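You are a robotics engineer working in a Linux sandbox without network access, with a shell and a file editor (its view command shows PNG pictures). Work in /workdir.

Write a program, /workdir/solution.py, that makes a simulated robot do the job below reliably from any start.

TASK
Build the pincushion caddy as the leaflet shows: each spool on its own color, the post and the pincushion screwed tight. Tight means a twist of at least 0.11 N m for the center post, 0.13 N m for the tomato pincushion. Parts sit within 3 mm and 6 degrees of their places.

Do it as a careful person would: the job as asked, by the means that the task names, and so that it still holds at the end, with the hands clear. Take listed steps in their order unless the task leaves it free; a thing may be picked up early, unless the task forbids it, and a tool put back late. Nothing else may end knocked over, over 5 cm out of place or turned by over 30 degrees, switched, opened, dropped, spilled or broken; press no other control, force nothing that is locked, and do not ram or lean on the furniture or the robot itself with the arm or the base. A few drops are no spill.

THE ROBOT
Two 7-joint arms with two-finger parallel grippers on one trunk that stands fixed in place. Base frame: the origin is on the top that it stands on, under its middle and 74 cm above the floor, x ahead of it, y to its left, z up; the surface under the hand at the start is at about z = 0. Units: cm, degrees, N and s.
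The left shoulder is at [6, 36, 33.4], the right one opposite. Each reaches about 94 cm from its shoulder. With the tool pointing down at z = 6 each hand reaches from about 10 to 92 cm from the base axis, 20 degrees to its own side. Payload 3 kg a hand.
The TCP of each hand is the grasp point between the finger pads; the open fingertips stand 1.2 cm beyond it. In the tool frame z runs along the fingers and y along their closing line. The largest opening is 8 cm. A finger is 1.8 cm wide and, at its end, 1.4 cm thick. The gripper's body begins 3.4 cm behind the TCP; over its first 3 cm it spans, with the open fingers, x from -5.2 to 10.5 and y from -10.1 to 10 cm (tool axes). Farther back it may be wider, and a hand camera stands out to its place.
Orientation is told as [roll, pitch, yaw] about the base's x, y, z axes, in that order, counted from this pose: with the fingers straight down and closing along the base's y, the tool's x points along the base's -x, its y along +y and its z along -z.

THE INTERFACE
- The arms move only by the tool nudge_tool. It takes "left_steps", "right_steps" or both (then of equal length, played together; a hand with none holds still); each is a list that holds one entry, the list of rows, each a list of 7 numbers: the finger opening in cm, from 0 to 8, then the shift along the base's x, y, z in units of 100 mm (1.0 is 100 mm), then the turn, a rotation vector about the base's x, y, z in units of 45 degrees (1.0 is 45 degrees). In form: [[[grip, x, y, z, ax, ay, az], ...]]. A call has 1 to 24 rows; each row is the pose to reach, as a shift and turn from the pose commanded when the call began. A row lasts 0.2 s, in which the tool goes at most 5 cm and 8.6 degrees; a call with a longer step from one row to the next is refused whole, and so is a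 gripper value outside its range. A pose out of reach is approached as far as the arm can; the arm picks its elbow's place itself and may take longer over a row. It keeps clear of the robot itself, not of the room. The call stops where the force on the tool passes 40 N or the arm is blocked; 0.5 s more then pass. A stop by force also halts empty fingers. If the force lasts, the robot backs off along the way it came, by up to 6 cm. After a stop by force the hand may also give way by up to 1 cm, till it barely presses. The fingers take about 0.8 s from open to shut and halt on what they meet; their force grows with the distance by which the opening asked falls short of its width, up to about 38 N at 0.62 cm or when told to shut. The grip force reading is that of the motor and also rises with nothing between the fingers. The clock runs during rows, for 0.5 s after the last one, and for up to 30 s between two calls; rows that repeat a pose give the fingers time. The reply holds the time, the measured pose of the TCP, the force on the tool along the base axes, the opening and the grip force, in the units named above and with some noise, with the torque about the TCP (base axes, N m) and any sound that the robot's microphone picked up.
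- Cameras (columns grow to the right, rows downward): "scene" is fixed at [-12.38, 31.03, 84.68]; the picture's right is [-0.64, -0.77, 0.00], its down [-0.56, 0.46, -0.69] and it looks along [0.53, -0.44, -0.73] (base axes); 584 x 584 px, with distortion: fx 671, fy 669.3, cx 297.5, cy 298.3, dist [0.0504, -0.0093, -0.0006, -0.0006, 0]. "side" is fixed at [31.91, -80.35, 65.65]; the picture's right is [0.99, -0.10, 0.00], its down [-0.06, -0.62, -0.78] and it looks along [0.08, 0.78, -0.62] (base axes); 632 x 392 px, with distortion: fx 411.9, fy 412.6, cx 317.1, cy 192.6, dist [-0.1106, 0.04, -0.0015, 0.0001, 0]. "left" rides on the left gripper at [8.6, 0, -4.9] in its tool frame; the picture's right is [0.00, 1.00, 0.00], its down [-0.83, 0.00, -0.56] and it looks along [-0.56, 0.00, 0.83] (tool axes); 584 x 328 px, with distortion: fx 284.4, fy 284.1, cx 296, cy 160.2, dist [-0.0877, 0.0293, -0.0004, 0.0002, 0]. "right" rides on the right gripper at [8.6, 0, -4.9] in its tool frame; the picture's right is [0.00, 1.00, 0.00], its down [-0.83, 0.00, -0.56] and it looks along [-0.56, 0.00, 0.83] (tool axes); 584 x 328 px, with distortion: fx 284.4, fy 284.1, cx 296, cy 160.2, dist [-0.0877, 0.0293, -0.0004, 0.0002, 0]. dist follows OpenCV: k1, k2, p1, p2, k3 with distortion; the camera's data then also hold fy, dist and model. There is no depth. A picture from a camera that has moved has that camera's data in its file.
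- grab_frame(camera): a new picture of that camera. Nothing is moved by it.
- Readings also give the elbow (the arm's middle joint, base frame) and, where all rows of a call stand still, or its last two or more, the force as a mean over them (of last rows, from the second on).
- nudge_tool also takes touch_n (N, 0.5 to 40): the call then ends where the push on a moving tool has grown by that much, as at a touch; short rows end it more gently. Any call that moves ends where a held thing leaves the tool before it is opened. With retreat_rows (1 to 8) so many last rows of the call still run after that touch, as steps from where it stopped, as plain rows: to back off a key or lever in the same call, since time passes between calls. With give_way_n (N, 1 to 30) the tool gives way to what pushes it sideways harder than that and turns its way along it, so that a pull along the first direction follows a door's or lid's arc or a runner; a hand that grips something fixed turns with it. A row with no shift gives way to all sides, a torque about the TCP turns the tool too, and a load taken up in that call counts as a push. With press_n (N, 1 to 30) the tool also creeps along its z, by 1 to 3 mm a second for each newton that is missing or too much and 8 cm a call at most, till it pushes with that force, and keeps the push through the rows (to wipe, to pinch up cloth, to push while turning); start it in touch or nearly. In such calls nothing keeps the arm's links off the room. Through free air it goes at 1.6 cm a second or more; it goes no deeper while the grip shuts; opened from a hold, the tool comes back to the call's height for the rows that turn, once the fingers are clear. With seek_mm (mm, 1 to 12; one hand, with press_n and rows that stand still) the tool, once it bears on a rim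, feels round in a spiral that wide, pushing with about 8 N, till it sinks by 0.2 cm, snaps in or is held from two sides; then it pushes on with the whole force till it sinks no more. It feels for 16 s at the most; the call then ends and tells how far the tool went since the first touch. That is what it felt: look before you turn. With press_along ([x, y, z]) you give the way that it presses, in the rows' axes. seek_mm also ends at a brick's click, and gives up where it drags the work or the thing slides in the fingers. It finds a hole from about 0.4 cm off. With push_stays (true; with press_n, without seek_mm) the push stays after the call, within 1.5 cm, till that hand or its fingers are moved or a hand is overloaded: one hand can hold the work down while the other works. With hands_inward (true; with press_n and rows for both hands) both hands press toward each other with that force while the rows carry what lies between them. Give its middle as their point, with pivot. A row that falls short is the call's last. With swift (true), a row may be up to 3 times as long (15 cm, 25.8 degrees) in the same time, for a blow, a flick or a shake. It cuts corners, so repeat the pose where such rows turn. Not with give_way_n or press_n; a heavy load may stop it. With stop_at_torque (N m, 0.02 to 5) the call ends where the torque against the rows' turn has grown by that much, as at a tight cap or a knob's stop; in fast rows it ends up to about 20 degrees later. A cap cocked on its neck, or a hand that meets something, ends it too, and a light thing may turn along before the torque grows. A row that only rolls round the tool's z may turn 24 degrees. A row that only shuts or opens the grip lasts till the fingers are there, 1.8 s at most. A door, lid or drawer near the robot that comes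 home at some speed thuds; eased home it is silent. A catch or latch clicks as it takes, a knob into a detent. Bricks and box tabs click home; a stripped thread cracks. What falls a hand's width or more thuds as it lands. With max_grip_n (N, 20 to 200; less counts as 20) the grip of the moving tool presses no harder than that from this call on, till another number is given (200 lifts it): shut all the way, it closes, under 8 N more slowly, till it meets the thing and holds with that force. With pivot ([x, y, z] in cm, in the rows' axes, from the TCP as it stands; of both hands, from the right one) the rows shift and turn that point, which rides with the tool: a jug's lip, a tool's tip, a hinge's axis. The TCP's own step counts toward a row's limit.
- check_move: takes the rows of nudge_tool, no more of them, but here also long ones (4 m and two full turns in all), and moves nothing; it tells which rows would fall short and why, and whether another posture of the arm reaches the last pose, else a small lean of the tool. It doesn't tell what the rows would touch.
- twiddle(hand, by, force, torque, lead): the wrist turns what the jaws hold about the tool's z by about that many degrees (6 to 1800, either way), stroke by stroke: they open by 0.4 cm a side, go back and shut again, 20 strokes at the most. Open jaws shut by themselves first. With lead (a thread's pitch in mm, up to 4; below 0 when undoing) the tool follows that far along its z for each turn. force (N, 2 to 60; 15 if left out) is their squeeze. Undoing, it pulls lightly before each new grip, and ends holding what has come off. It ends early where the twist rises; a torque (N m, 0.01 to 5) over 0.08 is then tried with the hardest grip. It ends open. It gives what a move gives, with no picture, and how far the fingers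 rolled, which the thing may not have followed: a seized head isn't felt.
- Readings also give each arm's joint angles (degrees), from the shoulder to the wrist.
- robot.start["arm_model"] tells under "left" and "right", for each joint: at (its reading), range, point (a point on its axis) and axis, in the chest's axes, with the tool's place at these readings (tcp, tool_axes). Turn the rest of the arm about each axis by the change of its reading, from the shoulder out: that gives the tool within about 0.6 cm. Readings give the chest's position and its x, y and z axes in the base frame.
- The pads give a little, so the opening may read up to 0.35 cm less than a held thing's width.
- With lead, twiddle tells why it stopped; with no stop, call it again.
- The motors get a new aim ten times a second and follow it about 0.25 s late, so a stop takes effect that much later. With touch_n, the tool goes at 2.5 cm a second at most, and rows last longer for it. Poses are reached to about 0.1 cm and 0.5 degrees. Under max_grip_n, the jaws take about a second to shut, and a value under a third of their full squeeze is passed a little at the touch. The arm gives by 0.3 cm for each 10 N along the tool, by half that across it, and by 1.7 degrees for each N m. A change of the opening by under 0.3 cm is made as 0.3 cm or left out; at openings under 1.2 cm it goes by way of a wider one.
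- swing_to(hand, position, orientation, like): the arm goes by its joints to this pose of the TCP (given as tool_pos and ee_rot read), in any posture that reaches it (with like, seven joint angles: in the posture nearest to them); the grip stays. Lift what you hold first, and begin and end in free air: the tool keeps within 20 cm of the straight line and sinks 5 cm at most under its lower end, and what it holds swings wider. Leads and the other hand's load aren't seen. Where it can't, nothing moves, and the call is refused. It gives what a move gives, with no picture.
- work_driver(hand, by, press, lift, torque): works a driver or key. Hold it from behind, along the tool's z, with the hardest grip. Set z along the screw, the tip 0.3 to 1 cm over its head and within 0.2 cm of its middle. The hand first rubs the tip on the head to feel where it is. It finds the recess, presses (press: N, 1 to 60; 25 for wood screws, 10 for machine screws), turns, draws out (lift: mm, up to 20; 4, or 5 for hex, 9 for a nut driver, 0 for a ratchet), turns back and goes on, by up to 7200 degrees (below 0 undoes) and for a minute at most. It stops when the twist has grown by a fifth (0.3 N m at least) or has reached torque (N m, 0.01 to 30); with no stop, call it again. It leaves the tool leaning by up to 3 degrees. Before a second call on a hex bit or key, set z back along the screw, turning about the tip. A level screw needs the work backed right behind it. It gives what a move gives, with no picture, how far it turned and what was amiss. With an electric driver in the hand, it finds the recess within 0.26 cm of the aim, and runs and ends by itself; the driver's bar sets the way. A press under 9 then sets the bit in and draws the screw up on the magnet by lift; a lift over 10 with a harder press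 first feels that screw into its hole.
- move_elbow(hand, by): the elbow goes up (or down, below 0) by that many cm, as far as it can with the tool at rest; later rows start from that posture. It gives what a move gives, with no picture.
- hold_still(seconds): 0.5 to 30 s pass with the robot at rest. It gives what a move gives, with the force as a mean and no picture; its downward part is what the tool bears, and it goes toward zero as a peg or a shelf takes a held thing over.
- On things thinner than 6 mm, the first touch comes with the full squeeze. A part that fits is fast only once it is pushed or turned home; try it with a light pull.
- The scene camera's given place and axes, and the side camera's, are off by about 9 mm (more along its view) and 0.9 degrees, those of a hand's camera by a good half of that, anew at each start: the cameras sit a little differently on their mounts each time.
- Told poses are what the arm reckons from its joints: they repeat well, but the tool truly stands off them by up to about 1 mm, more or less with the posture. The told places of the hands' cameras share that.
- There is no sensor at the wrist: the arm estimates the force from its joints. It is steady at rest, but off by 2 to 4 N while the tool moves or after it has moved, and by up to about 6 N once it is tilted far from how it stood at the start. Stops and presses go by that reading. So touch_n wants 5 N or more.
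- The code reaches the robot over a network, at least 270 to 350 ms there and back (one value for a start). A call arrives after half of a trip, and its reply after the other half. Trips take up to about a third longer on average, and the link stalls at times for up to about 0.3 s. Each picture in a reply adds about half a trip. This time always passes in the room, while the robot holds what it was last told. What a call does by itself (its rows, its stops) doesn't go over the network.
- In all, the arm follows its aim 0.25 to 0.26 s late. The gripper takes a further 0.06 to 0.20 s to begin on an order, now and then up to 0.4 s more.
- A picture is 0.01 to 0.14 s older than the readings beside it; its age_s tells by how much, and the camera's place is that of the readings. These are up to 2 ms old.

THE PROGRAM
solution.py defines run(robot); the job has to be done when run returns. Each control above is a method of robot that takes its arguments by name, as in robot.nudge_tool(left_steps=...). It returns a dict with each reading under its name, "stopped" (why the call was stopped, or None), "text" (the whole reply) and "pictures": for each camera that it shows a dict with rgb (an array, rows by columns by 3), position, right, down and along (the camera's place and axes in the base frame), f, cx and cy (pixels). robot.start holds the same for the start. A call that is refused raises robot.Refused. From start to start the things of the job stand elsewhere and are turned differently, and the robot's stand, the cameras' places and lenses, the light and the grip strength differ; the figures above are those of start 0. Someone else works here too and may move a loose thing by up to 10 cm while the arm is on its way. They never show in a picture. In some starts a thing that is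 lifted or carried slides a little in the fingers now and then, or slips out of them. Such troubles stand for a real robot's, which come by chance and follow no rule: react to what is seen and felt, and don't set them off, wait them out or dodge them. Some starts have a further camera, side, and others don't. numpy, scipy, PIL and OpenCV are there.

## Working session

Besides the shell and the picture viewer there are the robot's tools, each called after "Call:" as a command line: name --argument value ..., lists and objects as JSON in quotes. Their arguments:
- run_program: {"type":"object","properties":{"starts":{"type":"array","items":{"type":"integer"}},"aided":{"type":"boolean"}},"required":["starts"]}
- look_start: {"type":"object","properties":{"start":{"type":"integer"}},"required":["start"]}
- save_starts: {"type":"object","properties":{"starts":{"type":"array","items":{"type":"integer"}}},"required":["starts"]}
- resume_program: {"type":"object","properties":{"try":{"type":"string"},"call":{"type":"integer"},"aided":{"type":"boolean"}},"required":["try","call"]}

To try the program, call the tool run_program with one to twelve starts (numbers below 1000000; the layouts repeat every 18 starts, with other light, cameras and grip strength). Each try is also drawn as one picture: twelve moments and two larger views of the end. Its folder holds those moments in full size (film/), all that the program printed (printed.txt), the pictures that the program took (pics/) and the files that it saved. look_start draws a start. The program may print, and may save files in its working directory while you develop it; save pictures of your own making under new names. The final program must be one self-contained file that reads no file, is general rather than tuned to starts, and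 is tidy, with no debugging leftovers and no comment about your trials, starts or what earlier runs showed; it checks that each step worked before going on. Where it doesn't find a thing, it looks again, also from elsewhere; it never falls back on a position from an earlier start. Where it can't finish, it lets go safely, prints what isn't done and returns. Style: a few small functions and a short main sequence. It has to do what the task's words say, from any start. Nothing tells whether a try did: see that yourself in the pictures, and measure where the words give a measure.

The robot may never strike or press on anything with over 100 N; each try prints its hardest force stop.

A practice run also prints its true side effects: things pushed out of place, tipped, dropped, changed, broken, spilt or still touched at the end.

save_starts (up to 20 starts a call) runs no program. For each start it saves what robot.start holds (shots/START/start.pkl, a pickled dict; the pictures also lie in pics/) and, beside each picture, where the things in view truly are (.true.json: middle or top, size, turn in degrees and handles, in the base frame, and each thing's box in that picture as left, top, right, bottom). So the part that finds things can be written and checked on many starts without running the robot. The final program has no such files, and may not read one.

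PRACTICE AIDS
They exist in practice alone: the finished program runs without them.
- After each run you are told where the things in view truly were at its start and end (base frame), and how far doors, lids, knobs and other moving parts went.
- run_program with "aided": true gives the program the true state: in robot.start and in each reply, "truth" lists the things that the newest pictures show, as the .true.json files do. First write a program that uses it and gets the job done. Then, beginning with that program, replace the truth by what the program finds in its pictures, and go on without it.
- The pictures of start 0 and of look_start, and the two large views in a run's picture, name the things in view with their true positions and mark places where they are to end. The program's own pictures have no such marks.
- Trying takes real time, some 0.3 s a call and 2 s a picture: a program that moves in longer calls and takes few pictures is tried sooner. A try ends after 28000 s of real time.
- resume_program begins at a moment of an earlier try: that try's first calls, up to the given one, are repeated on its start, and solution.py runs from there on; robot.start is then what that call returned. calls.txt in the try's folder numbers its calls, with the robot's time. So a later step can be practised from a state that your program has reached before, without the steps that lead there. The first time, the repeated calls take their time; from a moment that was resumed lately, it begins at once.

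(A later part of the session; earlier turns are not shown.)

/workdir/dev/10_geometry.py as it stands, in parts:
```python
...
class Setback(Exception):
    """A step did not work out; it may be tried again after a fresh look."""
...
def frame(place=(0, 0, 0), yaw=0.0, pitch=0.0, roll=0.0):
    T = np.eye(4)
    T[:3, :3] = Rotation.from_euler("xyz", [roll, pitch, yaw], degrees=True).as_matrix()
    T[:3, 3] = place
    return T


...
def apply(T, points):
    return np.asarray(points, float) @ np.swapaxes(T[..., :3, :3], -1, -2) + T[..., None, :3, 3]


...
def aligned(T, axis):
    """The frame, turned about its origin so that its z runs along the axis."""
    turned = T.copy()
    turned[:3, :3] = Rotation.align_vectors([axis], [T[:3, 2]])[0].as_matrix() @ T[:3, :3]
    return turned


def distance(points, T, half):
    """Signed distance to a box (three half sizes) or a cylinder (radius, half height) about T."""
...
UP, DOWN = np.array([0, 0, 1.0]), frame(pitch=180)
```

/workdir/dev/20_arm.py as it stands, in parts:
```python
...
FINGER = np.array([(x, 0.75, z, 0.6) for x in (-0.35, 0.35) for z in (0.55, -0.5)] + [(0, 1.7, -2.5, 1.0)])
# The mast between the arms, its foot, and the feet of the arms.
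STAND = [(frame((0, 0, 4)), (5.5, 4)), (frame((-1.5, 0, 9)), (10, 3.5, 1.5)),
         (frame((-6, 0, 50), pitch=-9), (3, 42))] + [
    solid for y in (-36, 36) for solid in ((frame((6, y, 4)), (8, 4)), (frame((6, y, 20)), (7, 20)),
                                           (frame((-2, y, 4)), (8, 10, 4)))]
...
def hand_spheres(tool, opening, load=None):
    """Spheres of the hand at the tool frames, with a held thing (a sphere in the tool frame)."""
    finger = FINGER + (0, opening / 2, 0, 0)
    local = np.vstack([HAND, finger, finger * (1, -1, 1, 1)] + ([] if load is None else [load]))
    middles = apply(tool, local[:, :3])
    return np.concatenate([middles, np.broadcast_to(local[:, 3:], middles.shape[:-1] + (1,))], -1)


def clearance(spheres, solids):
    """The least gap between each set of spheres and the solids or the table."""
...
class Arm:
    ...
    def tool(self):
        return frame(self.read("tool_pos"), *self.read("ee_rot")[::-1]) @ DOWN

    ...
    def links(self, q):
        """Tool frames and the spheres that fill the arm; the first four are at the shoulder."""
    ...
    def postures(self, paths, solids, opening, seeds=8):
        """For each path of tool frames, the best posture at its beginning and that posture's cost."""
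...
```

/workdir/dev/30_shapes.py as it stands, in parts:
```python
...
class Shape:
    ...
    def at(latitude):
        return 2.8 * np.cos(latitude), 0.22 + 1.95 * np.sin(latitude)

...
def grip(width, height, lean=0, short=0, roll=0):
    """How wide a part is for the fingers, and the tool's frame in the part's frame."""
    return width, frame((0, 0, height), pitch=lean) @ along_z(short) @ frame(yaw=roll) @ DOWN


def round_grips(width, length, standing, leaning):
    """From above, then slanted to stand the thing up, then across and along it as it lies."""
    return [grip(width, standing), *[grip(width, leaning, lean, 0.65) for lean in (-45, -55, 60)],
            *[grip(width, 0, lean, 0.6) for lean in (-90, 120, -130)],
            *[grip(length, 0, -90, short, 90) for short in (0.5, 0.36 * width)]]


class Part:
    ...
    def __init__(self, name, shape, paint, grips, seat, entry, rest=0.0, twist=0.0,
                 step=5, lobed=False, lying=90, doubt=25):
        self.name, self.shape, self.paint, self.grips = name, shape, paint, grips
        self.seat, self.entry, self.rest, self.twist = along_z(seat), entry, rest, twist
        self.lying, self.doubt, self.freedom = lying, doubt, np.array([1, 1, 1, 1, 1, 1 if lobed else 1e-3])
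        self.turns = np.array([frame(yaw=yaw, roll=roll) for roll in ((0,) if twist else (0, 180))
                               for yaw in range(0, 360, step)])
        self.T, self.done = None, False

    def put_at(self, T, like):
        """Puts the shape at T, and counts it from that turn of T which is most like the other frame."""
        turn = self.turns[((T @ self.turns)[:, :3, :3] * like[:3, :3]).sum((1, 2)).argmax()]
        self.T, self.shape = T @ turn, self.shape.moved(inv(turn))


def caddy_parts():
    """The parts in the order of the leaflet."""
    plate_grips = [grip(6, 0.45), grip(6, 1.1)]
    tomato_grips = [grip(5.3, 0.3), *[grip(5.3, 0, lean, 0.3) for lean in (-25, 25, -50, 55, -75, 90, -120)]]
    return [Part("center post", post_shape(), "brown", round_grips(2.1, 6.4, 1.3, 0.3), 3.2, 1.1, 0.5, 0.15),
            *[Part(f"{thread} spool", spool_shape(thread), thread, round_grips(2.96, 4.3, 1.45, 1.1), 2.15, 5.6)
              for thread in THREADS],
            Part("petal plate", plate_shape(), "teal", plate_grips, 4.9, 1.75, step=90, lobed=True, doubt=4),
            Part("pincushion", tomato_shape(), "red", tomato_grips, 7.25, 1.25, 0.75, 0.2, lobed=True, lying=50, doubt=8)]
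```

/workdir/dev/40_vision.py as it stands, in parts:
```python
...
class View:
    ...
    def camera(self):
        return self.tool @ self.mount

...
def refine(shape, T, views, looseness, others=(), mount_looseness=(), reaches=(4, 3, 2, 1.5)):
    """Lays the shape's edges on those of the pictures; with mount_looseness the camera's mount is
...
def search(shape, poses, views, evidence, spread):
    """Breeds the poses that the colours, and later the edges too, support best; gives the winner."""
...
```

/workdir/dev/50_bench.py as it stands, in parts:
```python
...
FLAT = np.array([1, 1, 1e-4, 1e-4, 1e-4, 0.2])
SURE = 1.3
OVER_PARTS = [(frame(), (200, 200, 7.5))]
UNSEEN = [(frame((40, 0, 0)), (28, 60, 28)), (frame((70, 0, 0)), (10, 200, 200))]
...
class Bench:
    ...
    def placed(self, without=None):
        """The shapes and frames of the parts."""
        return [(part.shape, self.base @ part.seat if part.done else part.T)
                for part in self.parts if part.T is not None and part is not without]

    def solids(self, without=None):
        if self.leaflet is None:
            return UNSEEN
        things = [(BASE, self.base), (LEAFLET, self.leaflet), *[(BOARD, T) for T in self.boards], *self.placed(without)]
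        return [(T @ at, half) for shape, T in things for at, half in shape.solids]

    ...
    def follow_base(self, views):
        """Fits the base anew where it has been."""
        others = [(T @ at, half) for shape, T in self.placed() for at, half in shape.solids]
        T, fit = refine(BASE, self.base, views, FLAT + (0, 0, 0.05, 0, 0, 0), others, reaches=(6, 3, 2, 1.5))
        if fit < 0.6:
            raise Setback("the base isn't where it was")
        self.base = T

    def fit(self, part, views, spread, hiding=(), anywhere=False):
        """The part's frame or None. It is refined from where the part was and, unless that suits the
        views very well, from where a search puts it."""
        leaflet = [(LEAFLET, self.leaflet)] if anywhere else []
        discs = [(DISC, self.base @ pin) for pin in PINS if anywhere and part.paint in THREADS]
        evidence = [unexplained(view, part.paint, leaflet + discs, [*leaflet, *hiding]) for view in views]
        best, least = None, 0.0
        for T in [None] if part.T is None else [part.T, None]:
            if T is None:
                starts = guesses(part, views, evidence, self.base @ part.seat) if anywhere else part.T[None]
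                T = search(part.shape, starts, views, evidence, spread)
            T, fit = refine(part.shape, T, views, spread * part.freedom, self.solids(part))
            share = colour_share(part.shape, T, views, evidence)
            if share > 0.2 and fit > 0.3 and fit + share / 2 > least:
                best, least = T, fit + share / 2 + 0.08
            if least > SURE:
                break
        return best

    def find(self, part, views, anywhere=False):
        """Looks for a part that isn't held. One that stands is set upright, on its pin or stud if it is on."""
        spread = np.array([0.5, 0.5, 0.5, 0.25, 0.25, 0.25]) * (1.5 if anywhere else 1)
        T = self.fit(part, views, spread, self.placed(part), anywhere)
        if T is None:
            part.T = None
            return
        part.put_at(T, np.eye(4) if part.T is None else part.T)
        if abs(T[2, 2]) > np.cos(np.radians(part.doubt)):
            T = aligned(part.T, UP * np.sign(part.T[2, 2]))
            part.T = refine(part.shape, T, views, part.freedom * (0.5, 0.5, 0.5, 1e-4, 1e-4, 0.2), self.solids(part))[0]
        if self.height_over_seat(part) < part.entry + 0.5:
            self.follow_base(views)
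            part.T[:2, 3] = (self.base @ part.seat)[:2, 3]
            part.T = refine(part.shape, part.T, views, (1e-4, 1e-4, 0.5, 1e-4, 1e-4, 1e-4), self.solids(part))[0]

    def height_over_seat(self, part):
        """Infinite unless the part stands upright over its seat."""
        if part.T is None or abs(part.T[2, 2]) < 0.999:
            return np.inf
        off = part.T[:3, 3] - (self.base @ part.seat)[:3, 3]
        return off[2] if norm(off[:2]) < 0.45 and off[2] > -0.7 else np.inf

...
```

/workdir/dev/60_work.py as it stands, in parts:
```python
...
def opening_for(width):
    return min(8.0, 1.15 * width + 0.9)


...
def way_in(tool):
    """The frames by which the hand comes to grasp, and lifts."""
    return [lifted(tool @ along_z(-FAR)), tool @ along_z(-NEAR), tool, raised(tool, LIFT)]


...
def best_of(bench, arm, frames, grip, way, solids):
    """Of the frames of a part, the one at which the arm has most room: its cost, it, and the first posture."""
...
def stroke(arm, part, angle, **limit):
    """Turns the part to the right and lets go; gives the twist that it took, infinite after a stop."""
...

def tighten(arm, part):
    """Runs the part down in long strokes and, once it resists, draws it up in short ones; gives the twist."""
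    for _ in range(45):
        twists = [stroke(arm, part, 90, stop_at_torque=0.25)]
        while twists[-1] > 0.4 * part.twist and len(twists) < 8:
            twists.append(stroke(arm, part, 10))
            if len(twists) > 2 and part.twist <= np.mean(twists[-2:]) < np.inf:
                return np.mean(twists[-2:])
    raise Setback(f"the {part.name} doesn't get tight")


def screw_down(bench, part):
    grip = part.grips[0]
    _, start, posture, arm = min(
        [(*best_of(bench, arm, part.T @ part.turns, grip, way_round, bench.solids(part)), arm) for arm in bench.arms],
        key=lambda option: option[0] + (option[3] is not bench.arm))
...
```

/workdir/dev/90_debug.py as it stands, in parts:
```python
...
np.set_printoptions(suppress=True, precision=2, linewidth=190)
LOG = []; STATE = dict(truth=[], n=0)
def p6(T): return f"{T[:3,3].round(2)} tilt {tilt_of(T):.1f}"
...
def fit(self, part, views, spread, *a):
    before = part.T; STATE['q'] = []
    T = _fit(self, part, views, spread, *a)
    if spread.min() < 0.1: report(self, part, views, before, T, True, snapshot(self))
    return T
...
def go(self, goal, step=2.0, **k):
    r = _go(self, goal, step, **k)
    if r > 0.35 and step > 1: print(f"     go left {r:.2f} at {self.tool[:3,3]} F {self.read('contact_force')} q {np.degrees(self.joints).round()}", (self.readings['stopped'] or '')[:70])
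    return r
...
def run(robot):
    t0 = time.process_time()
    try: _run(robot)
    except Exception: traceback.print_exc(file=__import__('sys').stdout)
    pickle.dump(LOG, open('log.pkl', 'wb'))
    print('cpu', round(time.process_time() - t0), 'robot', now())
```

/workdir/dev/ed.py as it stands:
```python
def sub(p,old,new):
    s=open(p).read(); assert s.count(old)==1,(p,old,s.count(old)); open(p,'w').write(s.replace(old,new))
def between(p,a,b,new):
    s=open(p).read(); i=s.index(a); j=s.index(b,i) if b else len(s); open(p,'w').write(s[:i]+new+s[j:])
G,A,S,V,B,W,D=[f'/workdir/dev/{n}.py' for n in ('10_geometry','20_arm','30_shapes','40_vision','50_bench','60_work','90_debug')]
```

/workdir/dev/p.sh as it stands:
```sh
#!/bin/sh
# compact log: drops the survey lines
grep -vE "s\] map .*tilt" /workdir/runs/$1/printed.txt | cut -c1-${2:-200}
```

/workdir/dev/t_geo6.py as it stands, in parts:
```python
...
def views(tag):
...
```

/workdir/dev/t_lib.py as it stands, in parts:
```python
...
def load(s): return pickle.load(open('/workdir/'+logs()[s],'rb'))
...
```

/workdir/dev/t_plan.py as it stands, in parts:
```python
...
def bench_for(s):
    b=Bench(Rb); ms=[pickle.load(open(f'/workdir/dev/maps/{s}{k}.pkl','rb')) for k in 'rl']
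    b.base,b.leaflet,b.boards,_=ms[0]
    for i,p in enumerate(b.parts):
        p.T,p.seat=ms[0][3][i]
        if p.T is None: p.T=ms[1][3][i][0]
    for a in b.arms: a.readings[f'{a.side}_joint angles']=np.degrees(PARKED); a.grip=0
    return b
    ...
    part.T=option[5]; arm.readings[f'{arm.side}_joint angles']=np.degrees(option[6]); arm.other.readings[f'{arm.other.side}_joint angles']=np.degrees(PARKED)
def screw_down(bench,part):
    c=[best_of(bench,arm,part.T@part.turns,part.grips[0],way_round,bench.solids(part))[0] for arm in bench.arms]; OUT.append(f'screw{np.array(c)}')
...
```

```bash
cd /workdir && cat > dev/t_x.py <<'E'
import sys,re; sys.path.insert(0,'/workdir/dev')
from t_plan import *
b=bench_for(29); L,R=b.arms
for name,a,lean,roll,z,text,Q,ps,Lq in pickle.load(open('runs/025_start9/log.pkl','rb')):
    m=re.search(r'\(row (\d+): ([^;]*); short by ([\d.]+) cm',text)
    if not m: print(name,a,lean,roll,z,text[:60]); continue
    k=int(m[1])-1; short=float(m[3]); out=''
    for kk in (max(k-1,0),k):
        q=Q[kk:kk+1,:7]; tool,links=R.links(q); own=np.vstack([links[0,4:],hand_spheres(ps[kk],5)])
        t2,l2=L.links(Lq[None]); other=l2[0]
        G=cdist(own[:,:3],other[:,:3])-own[:,3:]-other[:,3]; i,j=np.unravel_index(G.argmin(),G.shape)
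        st=np.array([distance(own[:,:3],T,h)-own[:,3] for T,h in STAND]); s,n=np.unravel_index(st.argmin(),st.shape)
        out+=f' | a {G.min():.1f}({i},{j}) s {st.min():.1f}({s},{n}){"" if Q[kk,7] else " X"}'
    print(name,a,lean,roll,z,f'row {k} r={norm(ps[k,:2,3]-dict(other=(6,36),own=(6,-36),mast=(0,0))[name]):.1f}',m[2][-14:],short,out)
E
python3 dev/t_x.py
```

```text
other 0 0 0 2.5 row 7 r=20.2 e robot's body 0.8  | a 3.6(5,0) s 1.7(6,28) | a 3.1(5,0) s 0.9(6,28)
other 0 0 0 7 row 7 r=20.2 e robot's body 0.8  | a 1.9(8,0) s 2.3(7,8) | a 1.2(8,0) s 1.7(7,28)
other 0 0 90 2.5 row 7 r=20.2 e robot's body 0.3  | a 4.3(5,0) s 2.8(7,8) | a 3.8(8,0) s 2.0(6,17)
other 0 0 90 7 row 8 r=19.4 e robot's body 1.0  | a 1.6(8,0) s 2.2(7,8) | a 1.0(8,0) s 1.7(7,8)
other 0 25 0 2.5 row 12 r=16.1 e robot's body 1.0  | a 5.2(5,0) s 2.1(7,28) | a 4.6(5,0) s 1.2(7,28)
other 0 25 0 7 row 16 r=12.8  the other arm 0.9  | a 1.6(8,0) s -1.2(7,28) | a 0.9(8,0) s -2.1(7,28)
other 0 25 180 2.5 row 17 r=12.0 e robot's body 0.9  | a 1.6(5,0) s 0.7(7,8) | a 1.0(5,0) s 0.1(7,8)
other 0 25 180 7 row 17 r=12.0 e robot's body 0.9  | a 0.7(8,0) s 0.9(7,8) | a -0.1(8,0) s 0.2(7,8)
other 0 25 90 2.5 row 11 r=16.9 e robot's body 0.5  | a 4.8(5,0) s 3.2(6,19) | a 4.1(5,0) s 2.6(7,19)
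other 0 25 90 7 row 11 r=16.9 e robot's body 0.5  | a 4.4(5,0) s 3.4(7,19) | a 3.8(5,0) s 2.6(7,19)
other 0 25 45 2.5 row 16 r=12.8 e robot's body 0.6  | a 1.1(5,0) s 0.8(7,8) | a 0.5(5,0) s 0.1(7,8)
other 0 25 45 7 row 16 r=12.8 e robot's body 0.6  | a 0.8(5,0) s 0.9(7,8) | a 0.1(5,0) s 0.2(7,8)
other -30 0 0 2.5 row 6 r=21.0 e robot's body 0.3  | a 4.0(5,0) s 2.5(6,28) | a 3.5(5,0) s 1.7(6,28)
other -30 0 0 7 row 6 r=21.0 e robot's body 0.3  | a 2.2(8,0) s 3.3(7,28) | a 1.6(8,0) s 2.5(7,28)
other -30 0 90 2.5 row 7 r=20.2 e robot's body 0.5  | a 6.6(8,0) s 2.9(6,19) | a 6.1(8,0) s 2.0(6,17)
other -30 0 90 7 row 7 r=20.2 e robot's body 0.4  | a 4.6(8,0) s 3.8(7,15) | a 4.0(8,0) s 3.0(7,15)
other -30 25 0 2.5 row 11 r=16.9 e robot's body 0.4  | a 5.6(8,0) s 2.9(7,28) | a 5.0(8,0) s 2.1(7,28)
other -30 25 0 7 row 16 r=12.8  the other arm 1.0  | a 1.0(8,0) s -1.2(7,28) | a 0.3(8,0) s -2.1(7,28)
other -30 25 180 2.5 row 16 r=12.8 e robot's body 0.3  | a 5.5(8,0) s 2.9(6,24) | a 4.9(8,0) s 2.2(6,24)
other -30 25 180 7 row 16 r=12.8 e robot's body 0.4  | a 3.7(8,0) s 3.7(7,24) | a 3.1(8,0) s 2.9(7,24)
other -30 25 90 2.5 row 11 r=16.9 e robot's body 0.7  | a 5.8(8,0) s 3.2(6,19) | a 5.2(8,0) s 2.6(7,19)
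other -30 25 90 7 row 11 r=16.9 e robot's body 0.6  | a 4.5(8,0) s 3.4(7,19) | a 3.8(8,0) s 2.6(7,19)
other -30 25 45 2.5 row 16 r=12.8 e robot's body 1.0  | a 2.9(8,0) s 2.2(6,19) | a 2.4(8,0) s 1.6(6,19)
other -30 25 45 7 row 16 r=12.8 e robot's body 1.0  | a 1.3(8,0) s 2.7(6,37) | a 0.6(8,0) s 1.8(6,37)
other -30 50 0 2.5 row 17 r=12.0 e robot's body 0.7  | a 8.5(8,0) s 2.7(7,28) | a 7.8(8,0) s 1.9(7,28)
other -30 50 0 7 row 18 r=11.1 e robot's body 0.4  | a 6.3(8,0) s 1.9(7,28) | a 5.6(8,0) s 1.1(7,28)
other -60 0 0 2.5 row 6 r=21.0 e robot's body 0.3  | a 6.5(34,0) s 2.5(6,28) | a 5.8(34,0) s 1.7(6,28)
other -60 0 0 7 row 6 r=21.0 e robot's body 0.3  | a 5.4(34,0) s 3.3(7,28) | a 4.6(34,0) s 2.5(7,28)
other -60 0 90 2.5 row 7 r=20.2 e robot's body 0.6  | a 5.8(34,0) s 2.9(6,19) | a 5.0(34,0) s 2.0(6,19)
other -60 0 90 7 row 7 r=20.2 e robot's body 0.5  | a 4.6(34,0) s 3.8(7,15) | a 3.8(34,0) s 3.0(7,15)
other -60 25 0 2.5 row 11 r=16.9 e robot's body 0.5  | a 2.7(8,0) s 2.9(7,28) | a 2.3(8,0) s 2.1(7,28)
other -60 25 0 7 row 15 r=13.6  the other arm 0.6  | a 0.6(8,0) s -0.4(7,28) | a 0.2(8,0) s -1.2(7,28)
other -60 25 180 2.5 row 16 r=12.8 e robot's body 0.4  | a 9.1(34,0) s 2.9(6,24) | a 8.4(34,0) s 2.2(6,24)
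other -60 25 180 7 row 16 r=12.8 e robot's body 0.4  | a 7.2(33,0) s 3.7(7,24) | a 6.5(33,0) s 2.9(7,24)
other -60 25 90 2.5 row 11 r=16.9 e robot's body 0.8  | a 10.3(31,0) s 3.2(6,17) | a 9.8(31,0) s 2.6(7,17)
other -60 25 90 7 row 11 r=16.9 e robot's body 0.8  | a 7.2(31,0) s 3.4(7,17) | a 6.6(31,0) s 2.6(7,17)
other -60 25 45 2.5 row 15 r=13.6 e robot's body 0.5  | a 6.2(8,0) s 2.4(8,28) | a 5.7(8,0) s 1.9(8,28)
other -60 25 45 7 row 15 r=13.6 e robot's body 0.5  | a 5.0(8,0) s 3.5(6,37) | a 4.5(8,0) s 2.7(6,37)
other -60 50 0 2.5 row 17 r=12.0 e robot's body 0.8  | a 8.1(7,0) s 2.7(7,28) | a 7.4(7,0) s 1.9(7,28)
other -60 50 0 7 row 18 r=11.1 e robot's body 0.5  | a 5.6(8,0) s 1.9(7,28) | a 4.8(8,0) s 1.1(7,28)
own 0 25 0 2.5 row 14 r=16.4 e robot's body 0.7  | a 51.2(8,0) s 2.4(4,28) X | a 51.3(8,0) s 1.6(4,28) X
own 0 25 0 7 row 15 r=15.6  the shoulder) 1.0  | a 47.1(6,0) s 1.6(4,28) X | a 42.0(6,0) s 0.8(4,28) X
own 0 25 180 2.5 row 14 r=16.4  the shoulder) 0.8  | a 50.9(8,0) s 6.5(3,24) X | a 50.9(8,0) s 5.7(3,24) X
own 0 25 180 7 row 12 r=18.1  the shoulder) 0.6  | a 50.2(5,0) s 9.0(4,3) X | a 50.0(5,0) s 8.2(4,24) X
own 0 25 90 2.5 row 12 r=18.1  the shoulder) 0.8  | a 51.2(8,0) s 4.2(3,19) X | a 51.4(8,0) s 3.5(3,19) X
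own 0 25 90 7 row 14 r=16.4 e robot's body 0.9  | a 47.8(6,0) s 2.9(4,19) X | a 44.5(6,0) s 2.1(4,17) X
own 0 25 45 2.5 row 17 r=14.0 e robot's body 0.3  | a 55.5(31,0) s 2.4(4,5) X | a 55.3(31,0) s 2.0(4,5) X
own 0 25 45 7 row 15 r=15.6  the shoulder) 1.0  | a 27.9(2,0) s 0.4(2,2) X | a 21.7(2,0) s -5.4(2,2) X
own 0 50 0 2.5 row 19 r=12.3 e robot's body 0.3  | a 51.8(8,0) s 3.1(4,28) | a 51.5(8,0) s 2.2(4,28)
own 0 50 0 7 row 21 r=10.7 e robot's body 0.9  | a 50.6(8,0) s 1.4(4,28) X | a 50.6(5,0) s 0.6(4,28) X
own 40 25 0 2.5 row 13 r=17.3 e robot's body 1.0  | a 41.2(31,0) s 3.2(4,28) X | a 41.4(31,0) s 2.4(4,28) X
own 40 25 0 7 row 15 r=15.6  the shoulder) 0.4  | a 24.0(6,0) s 1.6(4,28) X | a 24.8(6,0) s 0.5(2,6) X
own 40 25 180 2.5 row 14 r=16.4  the shoulder) 0.8  | a 35.8(8,0) s 6.5(3,24) X | a 35.7(8,0) s 5.7(3,24) X
own 40 25 180 7 row 12 r=18.1  the shoulder) 0.6  | a 34.2(8,0) s 9.0(4,24) X | a 34.0(8,0) s 8.2(4,24) X
own 40 25 90 2.5 row 13 r=17.3 e robot's body 1.0  | a 41.3(34,0) s 3.5(3,17) X | a 41.5(34,0) s 2.8(3,17) X
own 40 25 90 7 row 13 r=17.3 e robot's body 0.4  | a 27.7(6,0) s 3.7(4,17) X | a 24.3(6,0) s 1.2(2,4) X
own 40 25 45 2.5 row 18 r=13.1  the shoulder) 1.1  | a 42.5(34,0) s 1.9(4,5) X | a 42.8(34,0) s 1.8(4,5) X
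own 40 25 45 7 row 15 r=15.6  the shoulder) 0.4  | a 24.4(6,0) s 1.4(2,6) X | a 25.4(6,0) s 0.6(2,6) X
own 40 50 0 2.5 row 19 r=12.3 e robot's body 0.5  | a 37.6(8,0) s 3.1(4,28) | a 37.9(8,0) s 2.2(4,28)
own 40 50 0 7 row 21 r=10.7 e robot's body 1.0  | a 35.5(8,0) s 1.4(4,28) X | a 35.3(8,0) s 0.6(4,28) X
mast 0 0 0 2.5 row 13 r=13.3 e robot's body 0.8  | a 19.7(34,0) s -3.5(1,28) | a 19.5(34,0) s -3.5(1,28)
mast 0 0 0 7 row 15 r=11.6 e robot's body 0.4  | a 17.3(31,0) s -1.9(2,28) | a 17.1(31,0) s -2.7(2,28)
mast 0 0 90 2.5 row 13 r=13.3 e robot's body 0.3  | a 19.7(34,0) s -3.8(1,15) | a 19.5(34,0) s -3.8(1,15)
mast 0 0 90 7 row 16 r=10.8 e robot's body 0.9  | a 18.4(34,0) s -2.0(1,39) | a 18.3(34,0) s -2.3(2,19)
mast 0 25 0 2.5 row 20 r=7.5 e robot's body 0.7  | a 19.7(8,0) s -2.5(2,28) | a 19.8(8,0) s -3.3(2,28)
mast 0 25 0 7 row 21 r=6.7 e robot's body 0.6  | a 18.0(8,0) s -2.6(2,28) | a 17.9(31,0) s -3.4(2,28)
mast 0 25 180 2.5 row 22 r=5.8 e robot's body 0.3  | a 20.4(30,0) s -2.4(1,24) | a 20.2(30,0) s -2.7(1,12)
mast 0 25 180 7 every row is in reach
mast 0 25 90 2.5 row 18 r=9.1 e robot's body 0.5  | a 19.8(8,0) s -2.8(1,14) | a 19.8(8,0) s -2.8(1,14)
mast 0 25 90 7 row 20 r=7.5 e robot's body 0.6  | a 18.0(8,0) s -1.9(1,36) | a 18.1(8,0) s -2.3(2,19)
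mast 0 25 45 2.5 row 20 r=7.5 e robot's body 0.9  | a 19.7(8,0) s -2.5(1,14) | a 19.7(8,0) s -2.6(1,13)
mast 0 25 45 7 row 23 r=5.0 e robot's body 1.0  | a 17.8(31,0) s -1.6(1,38) | a 17.7(31,0) s -2.4(2,8)
mast 0 50 0 2.5 row 23 r=5.0 e robot's body 0.7  | a 17.6(8,0) s -0.3(1,11) | a 17.3(8,0) s -1.0(1,11)
mast 0 50 0 7 every row is in reach
mast 50 0 90 2.5 row 14 r=12.4 e robot's body 1.0  | a 8.9(34,0) s -2.0(0,17) | a 9.4(34,0) s -2.4(1,15)
mast 50 0 90 7 row 15 r=11.6 e robot's body 0.3  | a 8.4(34,0) s -2.1(2,8) | a 9.0(34,0) s -2.3(2,8)
mast 50 25 90 2.5 row 18 r=9.1 e robot's body 1.0  | a 6.5(34,0) s -1.4(1,15) | a 6.8(34,0) s -1.7(1,15)
mast 50 25 90 7 row 20 r=7.5 e robot's body 1.0  | a 5.5(34,0) s -1.7(2,17) | a 5.9(34,0) s -2.5(2,17)
mast 50 50 0 2.5 row 0 r=24.0 e robot's body 11.7  | a 4.9(8,0) s 0.7(6,15) | a 4.9(8,0) s 0.7(6,15)
mast 50 50 0 7 row 0 r=24.0 e robot's body 7.3  | a 3.3(8,0) s 1.3(6,17) | a 3.3(8,0) s 1.3(6,17)
```

```bash
cd /workdir && dev/p.sh 024_start6 | grep -A22 "carry yellow spool set_on left" | cut -c1-180; echo; dev/p.sh 024_start1 | sed -n '10,34p' | cut -c1-180
```

```text
carry yellow spool set_on left grip 0 cost 1.4 to [29.84  3.22  3.85] tilt 0.0
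  [42 687s] find yellow [ 18.79 -10.83   3.33] tilt 0.0 0.65/0.66 0.73/0.67 err [ 0.06 -0.03 -0.13]/0 moved [ 0.56  0.29 -0.09]
  [43 695s] find yellow [ 18.83 -10.87   3.18] tilt 0.0 0.77/0.86 0.75/0.84 err [0.03 0.03 0.02]/0 moved [-0.03  0.05  0.15]
     width 2.88 17.8
  [44 705s] held yellow [ 18.76 -10.79  14.6 ] tilt 1.2 0.67/0.81 0.67/0.88 err [ 0.1  -0.06 -0.1 ]/0 moved [ 0.09 -0.01 -0.06]
  [45 709s] held yellow [29.87  3.21 14.53] tilt 0.7 0.52/0.77 0.55/0.88 err [ 0.02 -0.02 -0.03]/0 moved [-0.1  -0.    0.11]
  [46 715s] held yellow [29.72  3.3  10.2 ] tilt 1.2 0.64/0.78 0.63/0.73 err [ 0.13 -0.02 -0.1 ]/1 moved [ 0.09 -0.   -0.09]
     lower to 4.55: left 0.09 dF [-0.3 -0.3 -0.5] 
     lower to -0.15: left 0.30 dF [ 0.1 -0.1  2.3] stopped in row 3 (left hand): the force 
  [47 739s] find yellow [30.64  2.37  3.93] tilt 30.2 0.63/0.47 0.68/0.77 err [-1.08  0.24 -0.14]/0 moved [-1.21  0.22  0.  ]
carry yellow spool set_on right grip 0 cost 3.9 to [29.85  3.25  3.8 ] tilt 0.0
  [48 753s] find yellow [29.87  3.28  3.28] tilt 0.0 0.44/0.29 0.69/1.00 err [-0.33 -0.04  0.41]/0 moved [-1.36 -0.05 -0.04]
Setback: the yellow spool isn't where it was.
carry pink spool set_on right grip 0 cost 1.1 to [24.2   3.31  3.88] tilt 0.0
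  [54 790s] find pink s [38.08 31.95  3.16] tilt 0.0 0.91/0.82 err [-0.02  0.06  0.04]/0 moved [-0.13 -0.01  0.16]
  [55 796s] find pink s [38.07 31.93  3.15] tilt 0.0 0.90/0.88 err [0.   0.05 0.05]/0 moved [ 0.02 -0.01  0.01]
     width 2.87 18.9
  [56 806s] held pink s [37.99 31.95 14.64] tilt 0.7 0.81/0.82 err [ 0.12  0.03 -0.04]/0 moved [ 0.13  0.02 -0.07]
  [57 813s] held pink s [24.12  3.25 14.57] tilt 0.5 0.70/0.91 0.66/0.94 err [ 0.02  0.1  -0.07]/0 moved [-0.03  0.    0.05]
  [58 818s] held pink s [24.22  3.34 10.17] tilt 0.3 0.77/0.93 err [-0.04  0.01 -0.07]/0 moved [-0.01  0.    0.01]
     lower to 4.55: left 0.06 dF [-0.8  0.2  0.3] 
     lower to -0.15: left 0.15 dF [ 0.7 -1.1  1. ] stopped in row 24 (right hand): the forc
  [59 839s] find pink s [24.18  3.33  3.97] tilt 0.0 0.86/0.70 0.86/0.76 err [ 0.06 -0.04 -0.17]/0 moved [ 0.06 -0.04 -0.09]

     lower to -0.15: left 0.22 dF [-1.2  0.3  2.6] 
  [20 267s] find pincus [35.95  9.62  3.03] tilt 0.0 0.88/0.61 0.89/0.56 err [-0.08 -0.02  0.12]/0 moved [-0.05 -0.    0.18]
  [21 281s] find center [ 18.05 -26.81   1.87] tilt 91.2 0.90/0.88 err [-0.13  0.01  0.25]/91 moved [-0.03 -0.24 -0.08]
carry center post set_down left grip 2 cost 6.5 to [ 23.97 -21.43   2.09] tilt 90.0
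  [22 295s] find center [ 18.26 -26.87   1.98] tilt 92.3 0.81/0.93 err [-0.07 -0.08  0.09]/91 moved [-0.04 -0.18 -0.17]
  [23 302s] find center [ 18.23 -26.83   2.08] tilt 88.6 0.78/0.92 err [-0.02 -0.04  0.02]/91 moved [ 0.06  0.04 -0.07]
     width 2.08 19.9
Setback: the center post slipped out.
  [31 355s] find center [ 18.29 -26.95   1.87] tilt 90.1 0.77/0.85 0.81/0.86 err [-0.17 -0.02  0.25]/90 moved [-0.16 -0.03  0.18]
carry center post set_down left grip 1 cost 6.4 to [27.97  9.55  4.2 ] tilt 0.0
  [32 364s] find center [ 18.39 -26.82   1.86] tilt 91.8 0.78/0.94 err [-0.16 -0.01  0.19]/90 moved [-0.12  0.05 -0.1 ]
  [33 372s] find center [ 18.41 -26.8    2.16] tilt 86.7 0.79/0.82 0.77/0.82 err [ 0.03 -0.   -0.05]/90 moved [ 0.19  0.01 -0.23]
     width 2.08 19.8
  [34 381s] held center [ 23.82 -22.9   15.47] tilt 90.3 0.79/0.93 err [-0.03 -0.01  0.01]/91 moved [-0.09 -0.02  0.04]
  [35 394s] held center [27.93  9.62 15.23] tilt 4.3 0.74/0.81 0.73/0.87 err [ 0.06 -0.03  0.04]/4 moved [ 0.02 -0.   -0.01]
     lower to -0.15: left 0.15 dF [-0.4 -0.9  0.8] stopped in row 10 (left hand): the force
  [36 414s] find center [27.98  9.55  4.18] tilt 0.0 0.80/0.83 0.82/0.85 err [-0.01 -0.04  0.05]/0 moved [-0.01  0.01  0.05]
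carry center post set_on right grip 0 cost 1.6 to [26.99 -4.01  4.9 ] tilt 0.0
  [37 432s] find center [28.01  9.64  3.97] tilt 0.0 0.76/0.75 0.73/0.69 err [-0.14  0.02  0.23]/0 moved [-0.09 -0.01  0.21]
  [38 438s] find center [28.03  9.59  4.14] tilt 0.0 0.66/0.83 0.69/0.76 err [-0.09 -0.01  0.06]/0 moved [ 0.05 -0.03 -0.17]
     width 2.11 19.8
  [39 448s] held center [28.03  9.64 14.7 ] tilt 0.9 0.67/0.86 0.70/0.89 err [-0.15 -0.    0.1 ]/1 moved [-0.04  0.   -0.02]
  [40 452s] held center [26.99 -3.97 14.66] tilt 1.3 0.69/0.82 0.67/0.83 err [-0.13  0.03  0.14]/1 moved [-0.01 -0.    0.01]
  [41 459s] held center [27.03 -3.95  6.77] tilt 0.2 0.71/0.84 0.71/0.78 err [-0.05 -0.02  0.03]/0 moved [ 0.02 -0.01 -0.01]
     lower to 0.35: left 0.09 dF [1.  1.2 1.9] stopped in row 12 (right hand): the forc
```

```bash
cd /workdir && cat dev/crop.py | head -40; python3 dev/crop.py 024_start6 47 48 59 42
```

```text
# crops round the fitted parts: python3 dev/crop.py run scale n n n ...
import sys,pickle
sys.path.insert(0,'/workdir/dev')
from t_lib import *
def entries(run): return {e['n']:e for e in pickle.load(open(f'/workdir/runs/{run}/log.pkl','rb'))}
PARTS={p.name:p for p in caddy_parts()}
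def view_of(e):
    v=View(e['pic'],e['tool'],e['mount'],e['opening']); v.judge(e['white']); return v
def crop(v,shape,T,centre,size=330,marks=True,label=''):
    c=v.project(np.array([centre],float))[0]; d=norm(v.camera[:3,3]-centre); r=norm(shape.skin[:,:3],axis=1).max()*1.5/d*284; sc=size/2/r
    M=np.array([[sc,0,size/2-sc*c[0]],[0,sc,size/2-sc*c[1]]]); im=v.rgb[:,:,::-1].copy(); 
    im=np.uint8(255*(im/255)**0.8)
    im=cv2.warpAffine(im,M,(size,size),flags=cv2.INTER_CUBIC)
    if marks:
        pts,px,n,w=v.edges(shape,T,2)
        for a,b,ww in zip(v.project(apply(T,pts)),px,w):
            cv2.circle(im,tuple(np.round((M@[*a,1])*16).astype(int).tolist()),14,(0,255,0) if norm(a-b)<0.8 and ww>0.2 else (0,0,255),-1,cv2.LINE_AA,4)
    cv2.putText(im,label,(2,12),0,0.45,(0,255,255)); return im
if __name__=='__main__':
    E=entries(sys.argv[1]); ims=[]
    for n in map(int,sys.argv[2:]):
        e=E[n]; v=view_of(e); c=e['truth']['centre'] if e['truth'] else e['T'][:3,3]
        ims+= [crop(v,PARTS[e['part']].shape,e['T'],np.array(c),marks=m,label=str(n)) for m in (0,1)]
    grid(ims,4)
```

View /workdir/view/a.png

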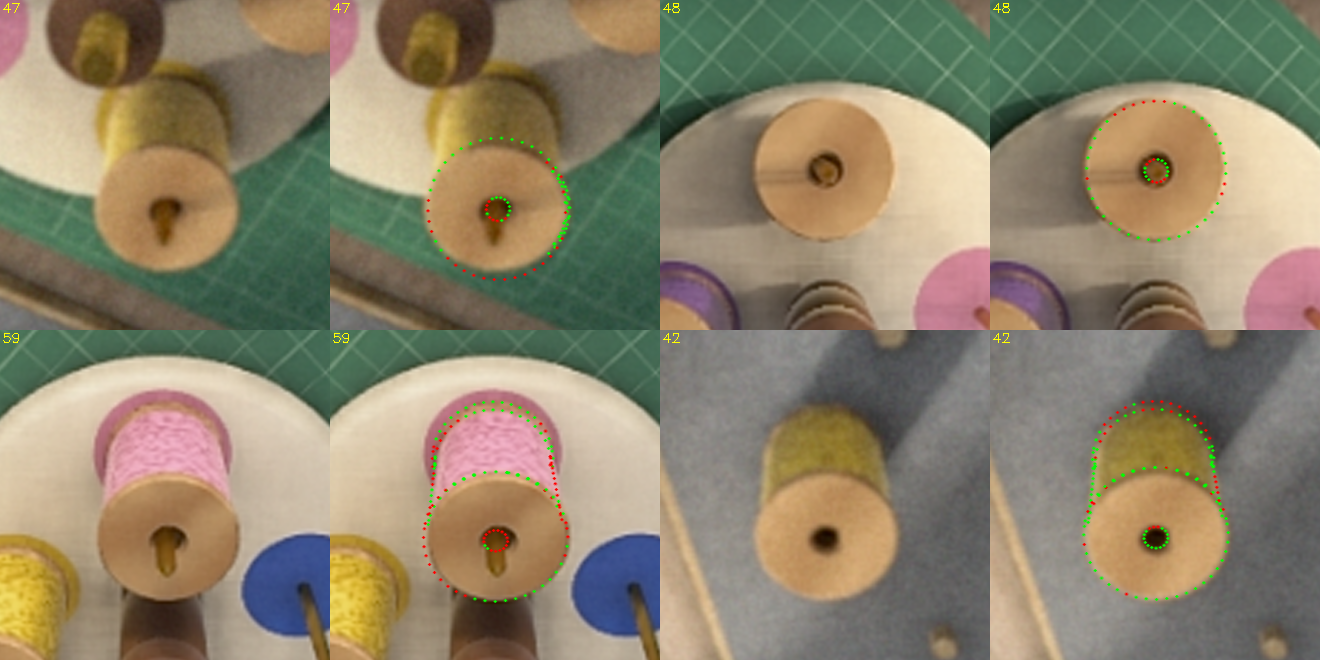

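```bash
cd /workdir && python3 - <<'E'
import sys; sys.path.insert(0,'dev')
from ed import *
between(A,'# The mast between the arms','READY =','''# The mast between the arms, its foot, and the pillars of the arms with the room that the robot keeps from them.
STAND = [(frame((0, 0, 4)), (5.5, 4)), (frame((-1.5, 0, 9)), (10, 3.5, 1.5)),
         (frame((-6, 0, 50), pitch=-9), (3, 42))] + [
    solid for y in (-36, 36) for solid in ((frame((6, y, 0)), (10.8, 15.5)), (frame((6, y, 20)), (7.5, 20)),
                                           (frame((-2, y, 4)), (10, 12, 6)))]
''')
sub(S,'''            *[grip(width, 0, lean, 0.6) for lean in (-90, 120, -130)],''','''            *[grip(width, height, lean, 0.6) for height, lean in ((0, -90), (-1.2, 120), (-1.2, 135), (-1.2, -135))],''')
sub(S,'doubt=25','doubt=40')
sub(S,'3.2, 1.1, 0.5, 0.15)','3.2, 1.1, 0.5, 0.11)')
sub(S,'1.25, 0.75, 0.2,','1.25, 0.75, 0.13,')
between(B,'    def find(self, part','    def height_over_seat','''    def find(self, part, views, anywhere=False):
        """Looks for a part that isn't held, and lets it rest on the table, its pin or its stud."""
        before, others = np.eye(4) if part.T is None else part.T, self.placed(part)
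        T = part.T = self.fit(part, views, LOOSE * (1.5 if anywhere else 1), others, anywhere)
        if T is None:
            return
        if abs(T[2, 2]) > np.cos(np.radians(part.doubt)):
            part.T = aligned(T, UP * np.sign(T[2, 2]))
            upright = self.fit(part, views, LOOSE * (1, 1, 1, 1e-3, 1e-3, 1), others)
            T = T if upright is None else upright
        elif part.lying == 90 and abs(T[2, 2]) < 0.25:
            T = aligned(T, T[:3, 2] * (1, 1, 0))
        skin = np.pad(apply(T, part.shape.skin[:, :3]), ((0, 0), (0, 1)))
        sunk = -clearance(skin, [(at, half) for at, half in self.solids(part) if at[2, 3] < 0.8])
        ray = views[-1].camera[:3, 3] - T[:3, 3]
        part.put_at(frame(ray / ray[2] * max(sunk, 0)) @ T, before)
        if self.height_over_seat(part) < part.entry + 0.5:
            self.follow_base(views)
            part.T[:2, 3] = (self.base @ part.seat)[:2, 3]
            part.T = refine(part.shape, part.T, views, (1e-4, 1e-4, 0.5, 1e-4, 1e-4, 1e-4), self.solids(part))[0]

''')
sub(B,'SURE = 1.3\n','LOOSE = np.array([0.5, 0.5, 0.5, 0.25, 0.25, 0.25])\n')
sub(B,'if least > SURE:','if least > 1.3:')
between(W,'def tighten(','def screw_down','''def tighten(arm, part):
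    """Runs the part down in long strokes and, once it resists, draws it up in short ones that grow
    until it takes well over its twist; gives that twist."""
    for _ in range(50):
        twists = [stroke(arm, part, 90, stop_at_torque=0.25)]
        for angle in range(7, 22, 2):
            if twists[-1] < 0.5 * part.twist:
                break
            twists.append(stroke(arm, part, angle))
            if (1.6 if angle < 19 else 1.2) * part.twist < np.mean(twists[-2:]) < np.inf and angle > 7:
                return np.mean(twists[-2:])
    raise Setback(f"the {part.name} doesn't get tight")


''')
sub(D,'if spread.min() < 0.1:','if spread[:3].min() < 0.1:')
sub(D,"LOG = []; STATE","""import builtins
_file = open('debug.txt', 'w')
def print(*a, **k):
    builtins.print(*a, **{**k, 'file': _file}, flush=True)
    if str(a[0])[:3] in ('Set', 'The', 'Sto', 'cpu'): builtins.print(*a)
LOG = []; STATE""")
sub(D,"except Exception: traceback.print_exc(file=__import__('sys').stdout)","except Exception: print('The crash', traceback.format_exc())")
sub(D,"if r > 0.35 and step > 1","if r > 0.35 and step > 1 and self.tool[2, 3] < 38")
E
sed -i 's/printed.txt/debug.txt/' dev/p.sh
cat > dev/q.sh <<'E'
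#!/bin/sh
# the main events of runs
for r in "$@"; do echo "== $r"; grep -E "go left|carry|Setback|Stopped|tight|crash|^[0-9]+:" /workdir/runs/$r/debug.txt | sed -E 's/90:-?0\.0[0-9] /./g; s/90:inf 7:-?0\.0[0-4] /x/g; s/  \[[0-9]+ .*//; s/^carry (....).* set_on (.).* grip (.) .*/\1>\2\3/; s/^carry (....).* set_down (.).* grip (.) cost ([0-9.]+) .*tilt ([0-9]+).*/\1_\2\3(\4,\5)/; s/^The .* is tight.*//' | cut -c1-170 | tr '\n' ' '; echo; done
E
chmod +x dev/q.sh; export OMP_NUM_THREADS=1 OPENBLAS_NUM_THREADS=1 && (python3 dev/t_plan.py a > /tmp/o0.txt 2>&1 & python3 dev/t_plan.py b > /tmp/o1.txt 2>&1; wait); cat /tmp/o0.txt /tmp/o1.txt | sed -E 's/[a-z]{4}>[lr][01]\([012]\.[0-9]\) //g; s/screw\[[^]]*\] //g; s/\[[^]]*\]//g'
```

```text
0 i6435 cent_r1(4.7) 13
1 i0402 pinc_l1(3.6) i0500 cent_l1(6.0) ib8c8 pink_l3(4.0) 19
3 i0005 purp_l3(4.8) i0401 pinc_l1(2.5) 15
5 i2527 purp_r3(6.1) i0005 pink_r3(3.6) 16
7 icccc cent_r4(6.1)L icbcb cent_r1(3.6) 15
9 13
11 ibab8 cent_l3(4.7) i0004 blue_r0(1.2) i0004 FAIL there is no way to take hold of the purple spool 16
13 ic8cc purp_r3(4.1) 13
15 i0503 cent_l8(7.9)L ica67 cent_l3(3.8) ic7cb purp_l3(5.9) 21
17 i0005 blue_r1(4.9) 14
1 i0501 pinc_l1(3.7) i0500 cent_l1(5.8) ic8c8 pink_l1(3.9) 20
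2 i0104 yell_r2(3.7)L ica87 yell_r1(3.6) 18
4 i0005 yell_r2(5.6)L icacc yell_r3(3.1) 19
6 icacc purp_l3(3.6) i0206 yell_l3(2.8) i0003 blue_l9(8.0)L ic775 blue_l3(3.4) ic695 pinc_l6(4.3) 31
8 i7765 purp_l1(3.9) icccc pink_r3(3.9) 14
10 i0500 cent_l5(7.9)L icacc cent_l1(3.6) i0105 yell_r1(6.0) ic6b9 blue_r1(4.0) pinc>r0(4.3) 25
12 i0316 pink_l1(5.1) 13
14 icccb cent_r4(5.5)L i77cb cent_r3(3.8) i5754 purp_l3(3.6) ic945 pink_r3(3.5) i1504 pinc_l3(3.3) 29
16 ib7c9 purp_r3(4.7) ic9c7 pink_l4(4.4)L ib976 pink_l3(3.3) 23
```

```bash
cd /workdir && sed -i 's/0.36 \* width/0.44 * width/' dev/30_shapes.py && cat > dev/t_x.py <<'E'
import sys; sys.path.insert(0,'/workdir/dev')
from t_plan import *
for s,i in ((29,1),(6,4),(28,0),(33,0)):
    b=bench_for(s); p=b.parts[i]; print('==',s%18,p.name,p.T[:3,3],p.T[:3,2])
    p.T[2,3]={0:1.09}.get(i,1.5); p.T=aligned(p.T,p.T[:3,2]*(1,1,0))
    solids=b.solids(p)
    for k,(w,hold) in enumerate(p.grips):
        F=p.T@p.turns; F=F[(F@hold)[:,2,2]<-0.3]
        if not len(F): continue
        paths=np.array([way_in(T@hold) for T in F]); gap=clearance(hand_spheres(paths,opening_for(w)),solids).min(1); ok=gap>-0.2
        if not ok.any(): continue
        for arm in b.arms:
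            c=arm.postures(paths[ok],[],opening_for(w),24)[1]; f=np.isfinite(c)
            if f.any():
                print(k,arm.side,(gap>0).sum(),[f"{np.degrees(np.arccos(-P[2,2,2])):.0f}:{g:.2f}:{x:.1f}" for P,g,x in zip(paths[ok][f],gap[ok][f],c[f])][:8], np.array([best_of(b,arm,p.T@p.turns,(w,hold),way_in,solids)[0] for _ in range(5)]))
E
export OMP_NUM_THREADS=1 OPENBLAS_NUM_THREADS=1; time python3 dev/t_x.py
```

```text
== 11 purple spool [18.6 33.9  1.3] [0.2 1.  0. ]
== 6 blue spool [20.2 38.7  0.8] [ 0.1 -1.   0.1]
9 left 38 ['58:-0.00:1.3', '53:0.07:0.9', '48:0.14:0.9', '43:0.21:2.5'] [inf 3.  inf 3.5 inf]
9 right 38 ['23:0.45:1.3', '18:0.50:1.8'] [2.5 inf 2.1 2.3 2.2]
== 10 center post [ 15.  -24.3   1. ] [-1.  0. -0.]
5 left 3 ['30:0.06:1.2'] [3.3 3.3 3.3 3.3 3.3]
6 left 0 ['45:-0.10:1.4', '45:-0.00:1.2'] [inf inf inf inf inf]
6 right 0 ['45:-0.10:3.4', '45:-0.00:2.6'] [inf inf inf inf inf]
== 15 center post [ 14.  -19.8   1. ] [-1.   0.1  0. ]
5 left 4 ['31:0.08:1.3', '31:0.01:1.4', '30:0.22:1.2', '30:0.29:1.1'] [2.3 2.3 2.3 2.3 2.3]
6 left 0 ['45:-0.04:1.3', '45:-0.01:1.2'] [inf inf inf inf inf]
6 right 0 ['45:-0.01:1.6'] [inf inf inf inf inf]
8 left 17 ['7:0.11:1.0', '12:0.11:1.1', '17:0.11:1.2', '22:0.11:1.4', '27:0.11:1.5', '32:0.10:1.9'] [2.9 2.9 2.9 2.9 2.9]
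9 left 18 ['7:0.22:0.8', '12:0.20:0.9', '17:0.18:0.9', '22:0.16:1.1', '27:0.15:1.7'] [2.5 2.5 2.5 2.5 2.5]
9 right 18 ['32:0.13:3.3'] [5.5 inf inf inf 5. ]
real	0m15.711s
user	0m15.261s
sys	0m0.420s
```

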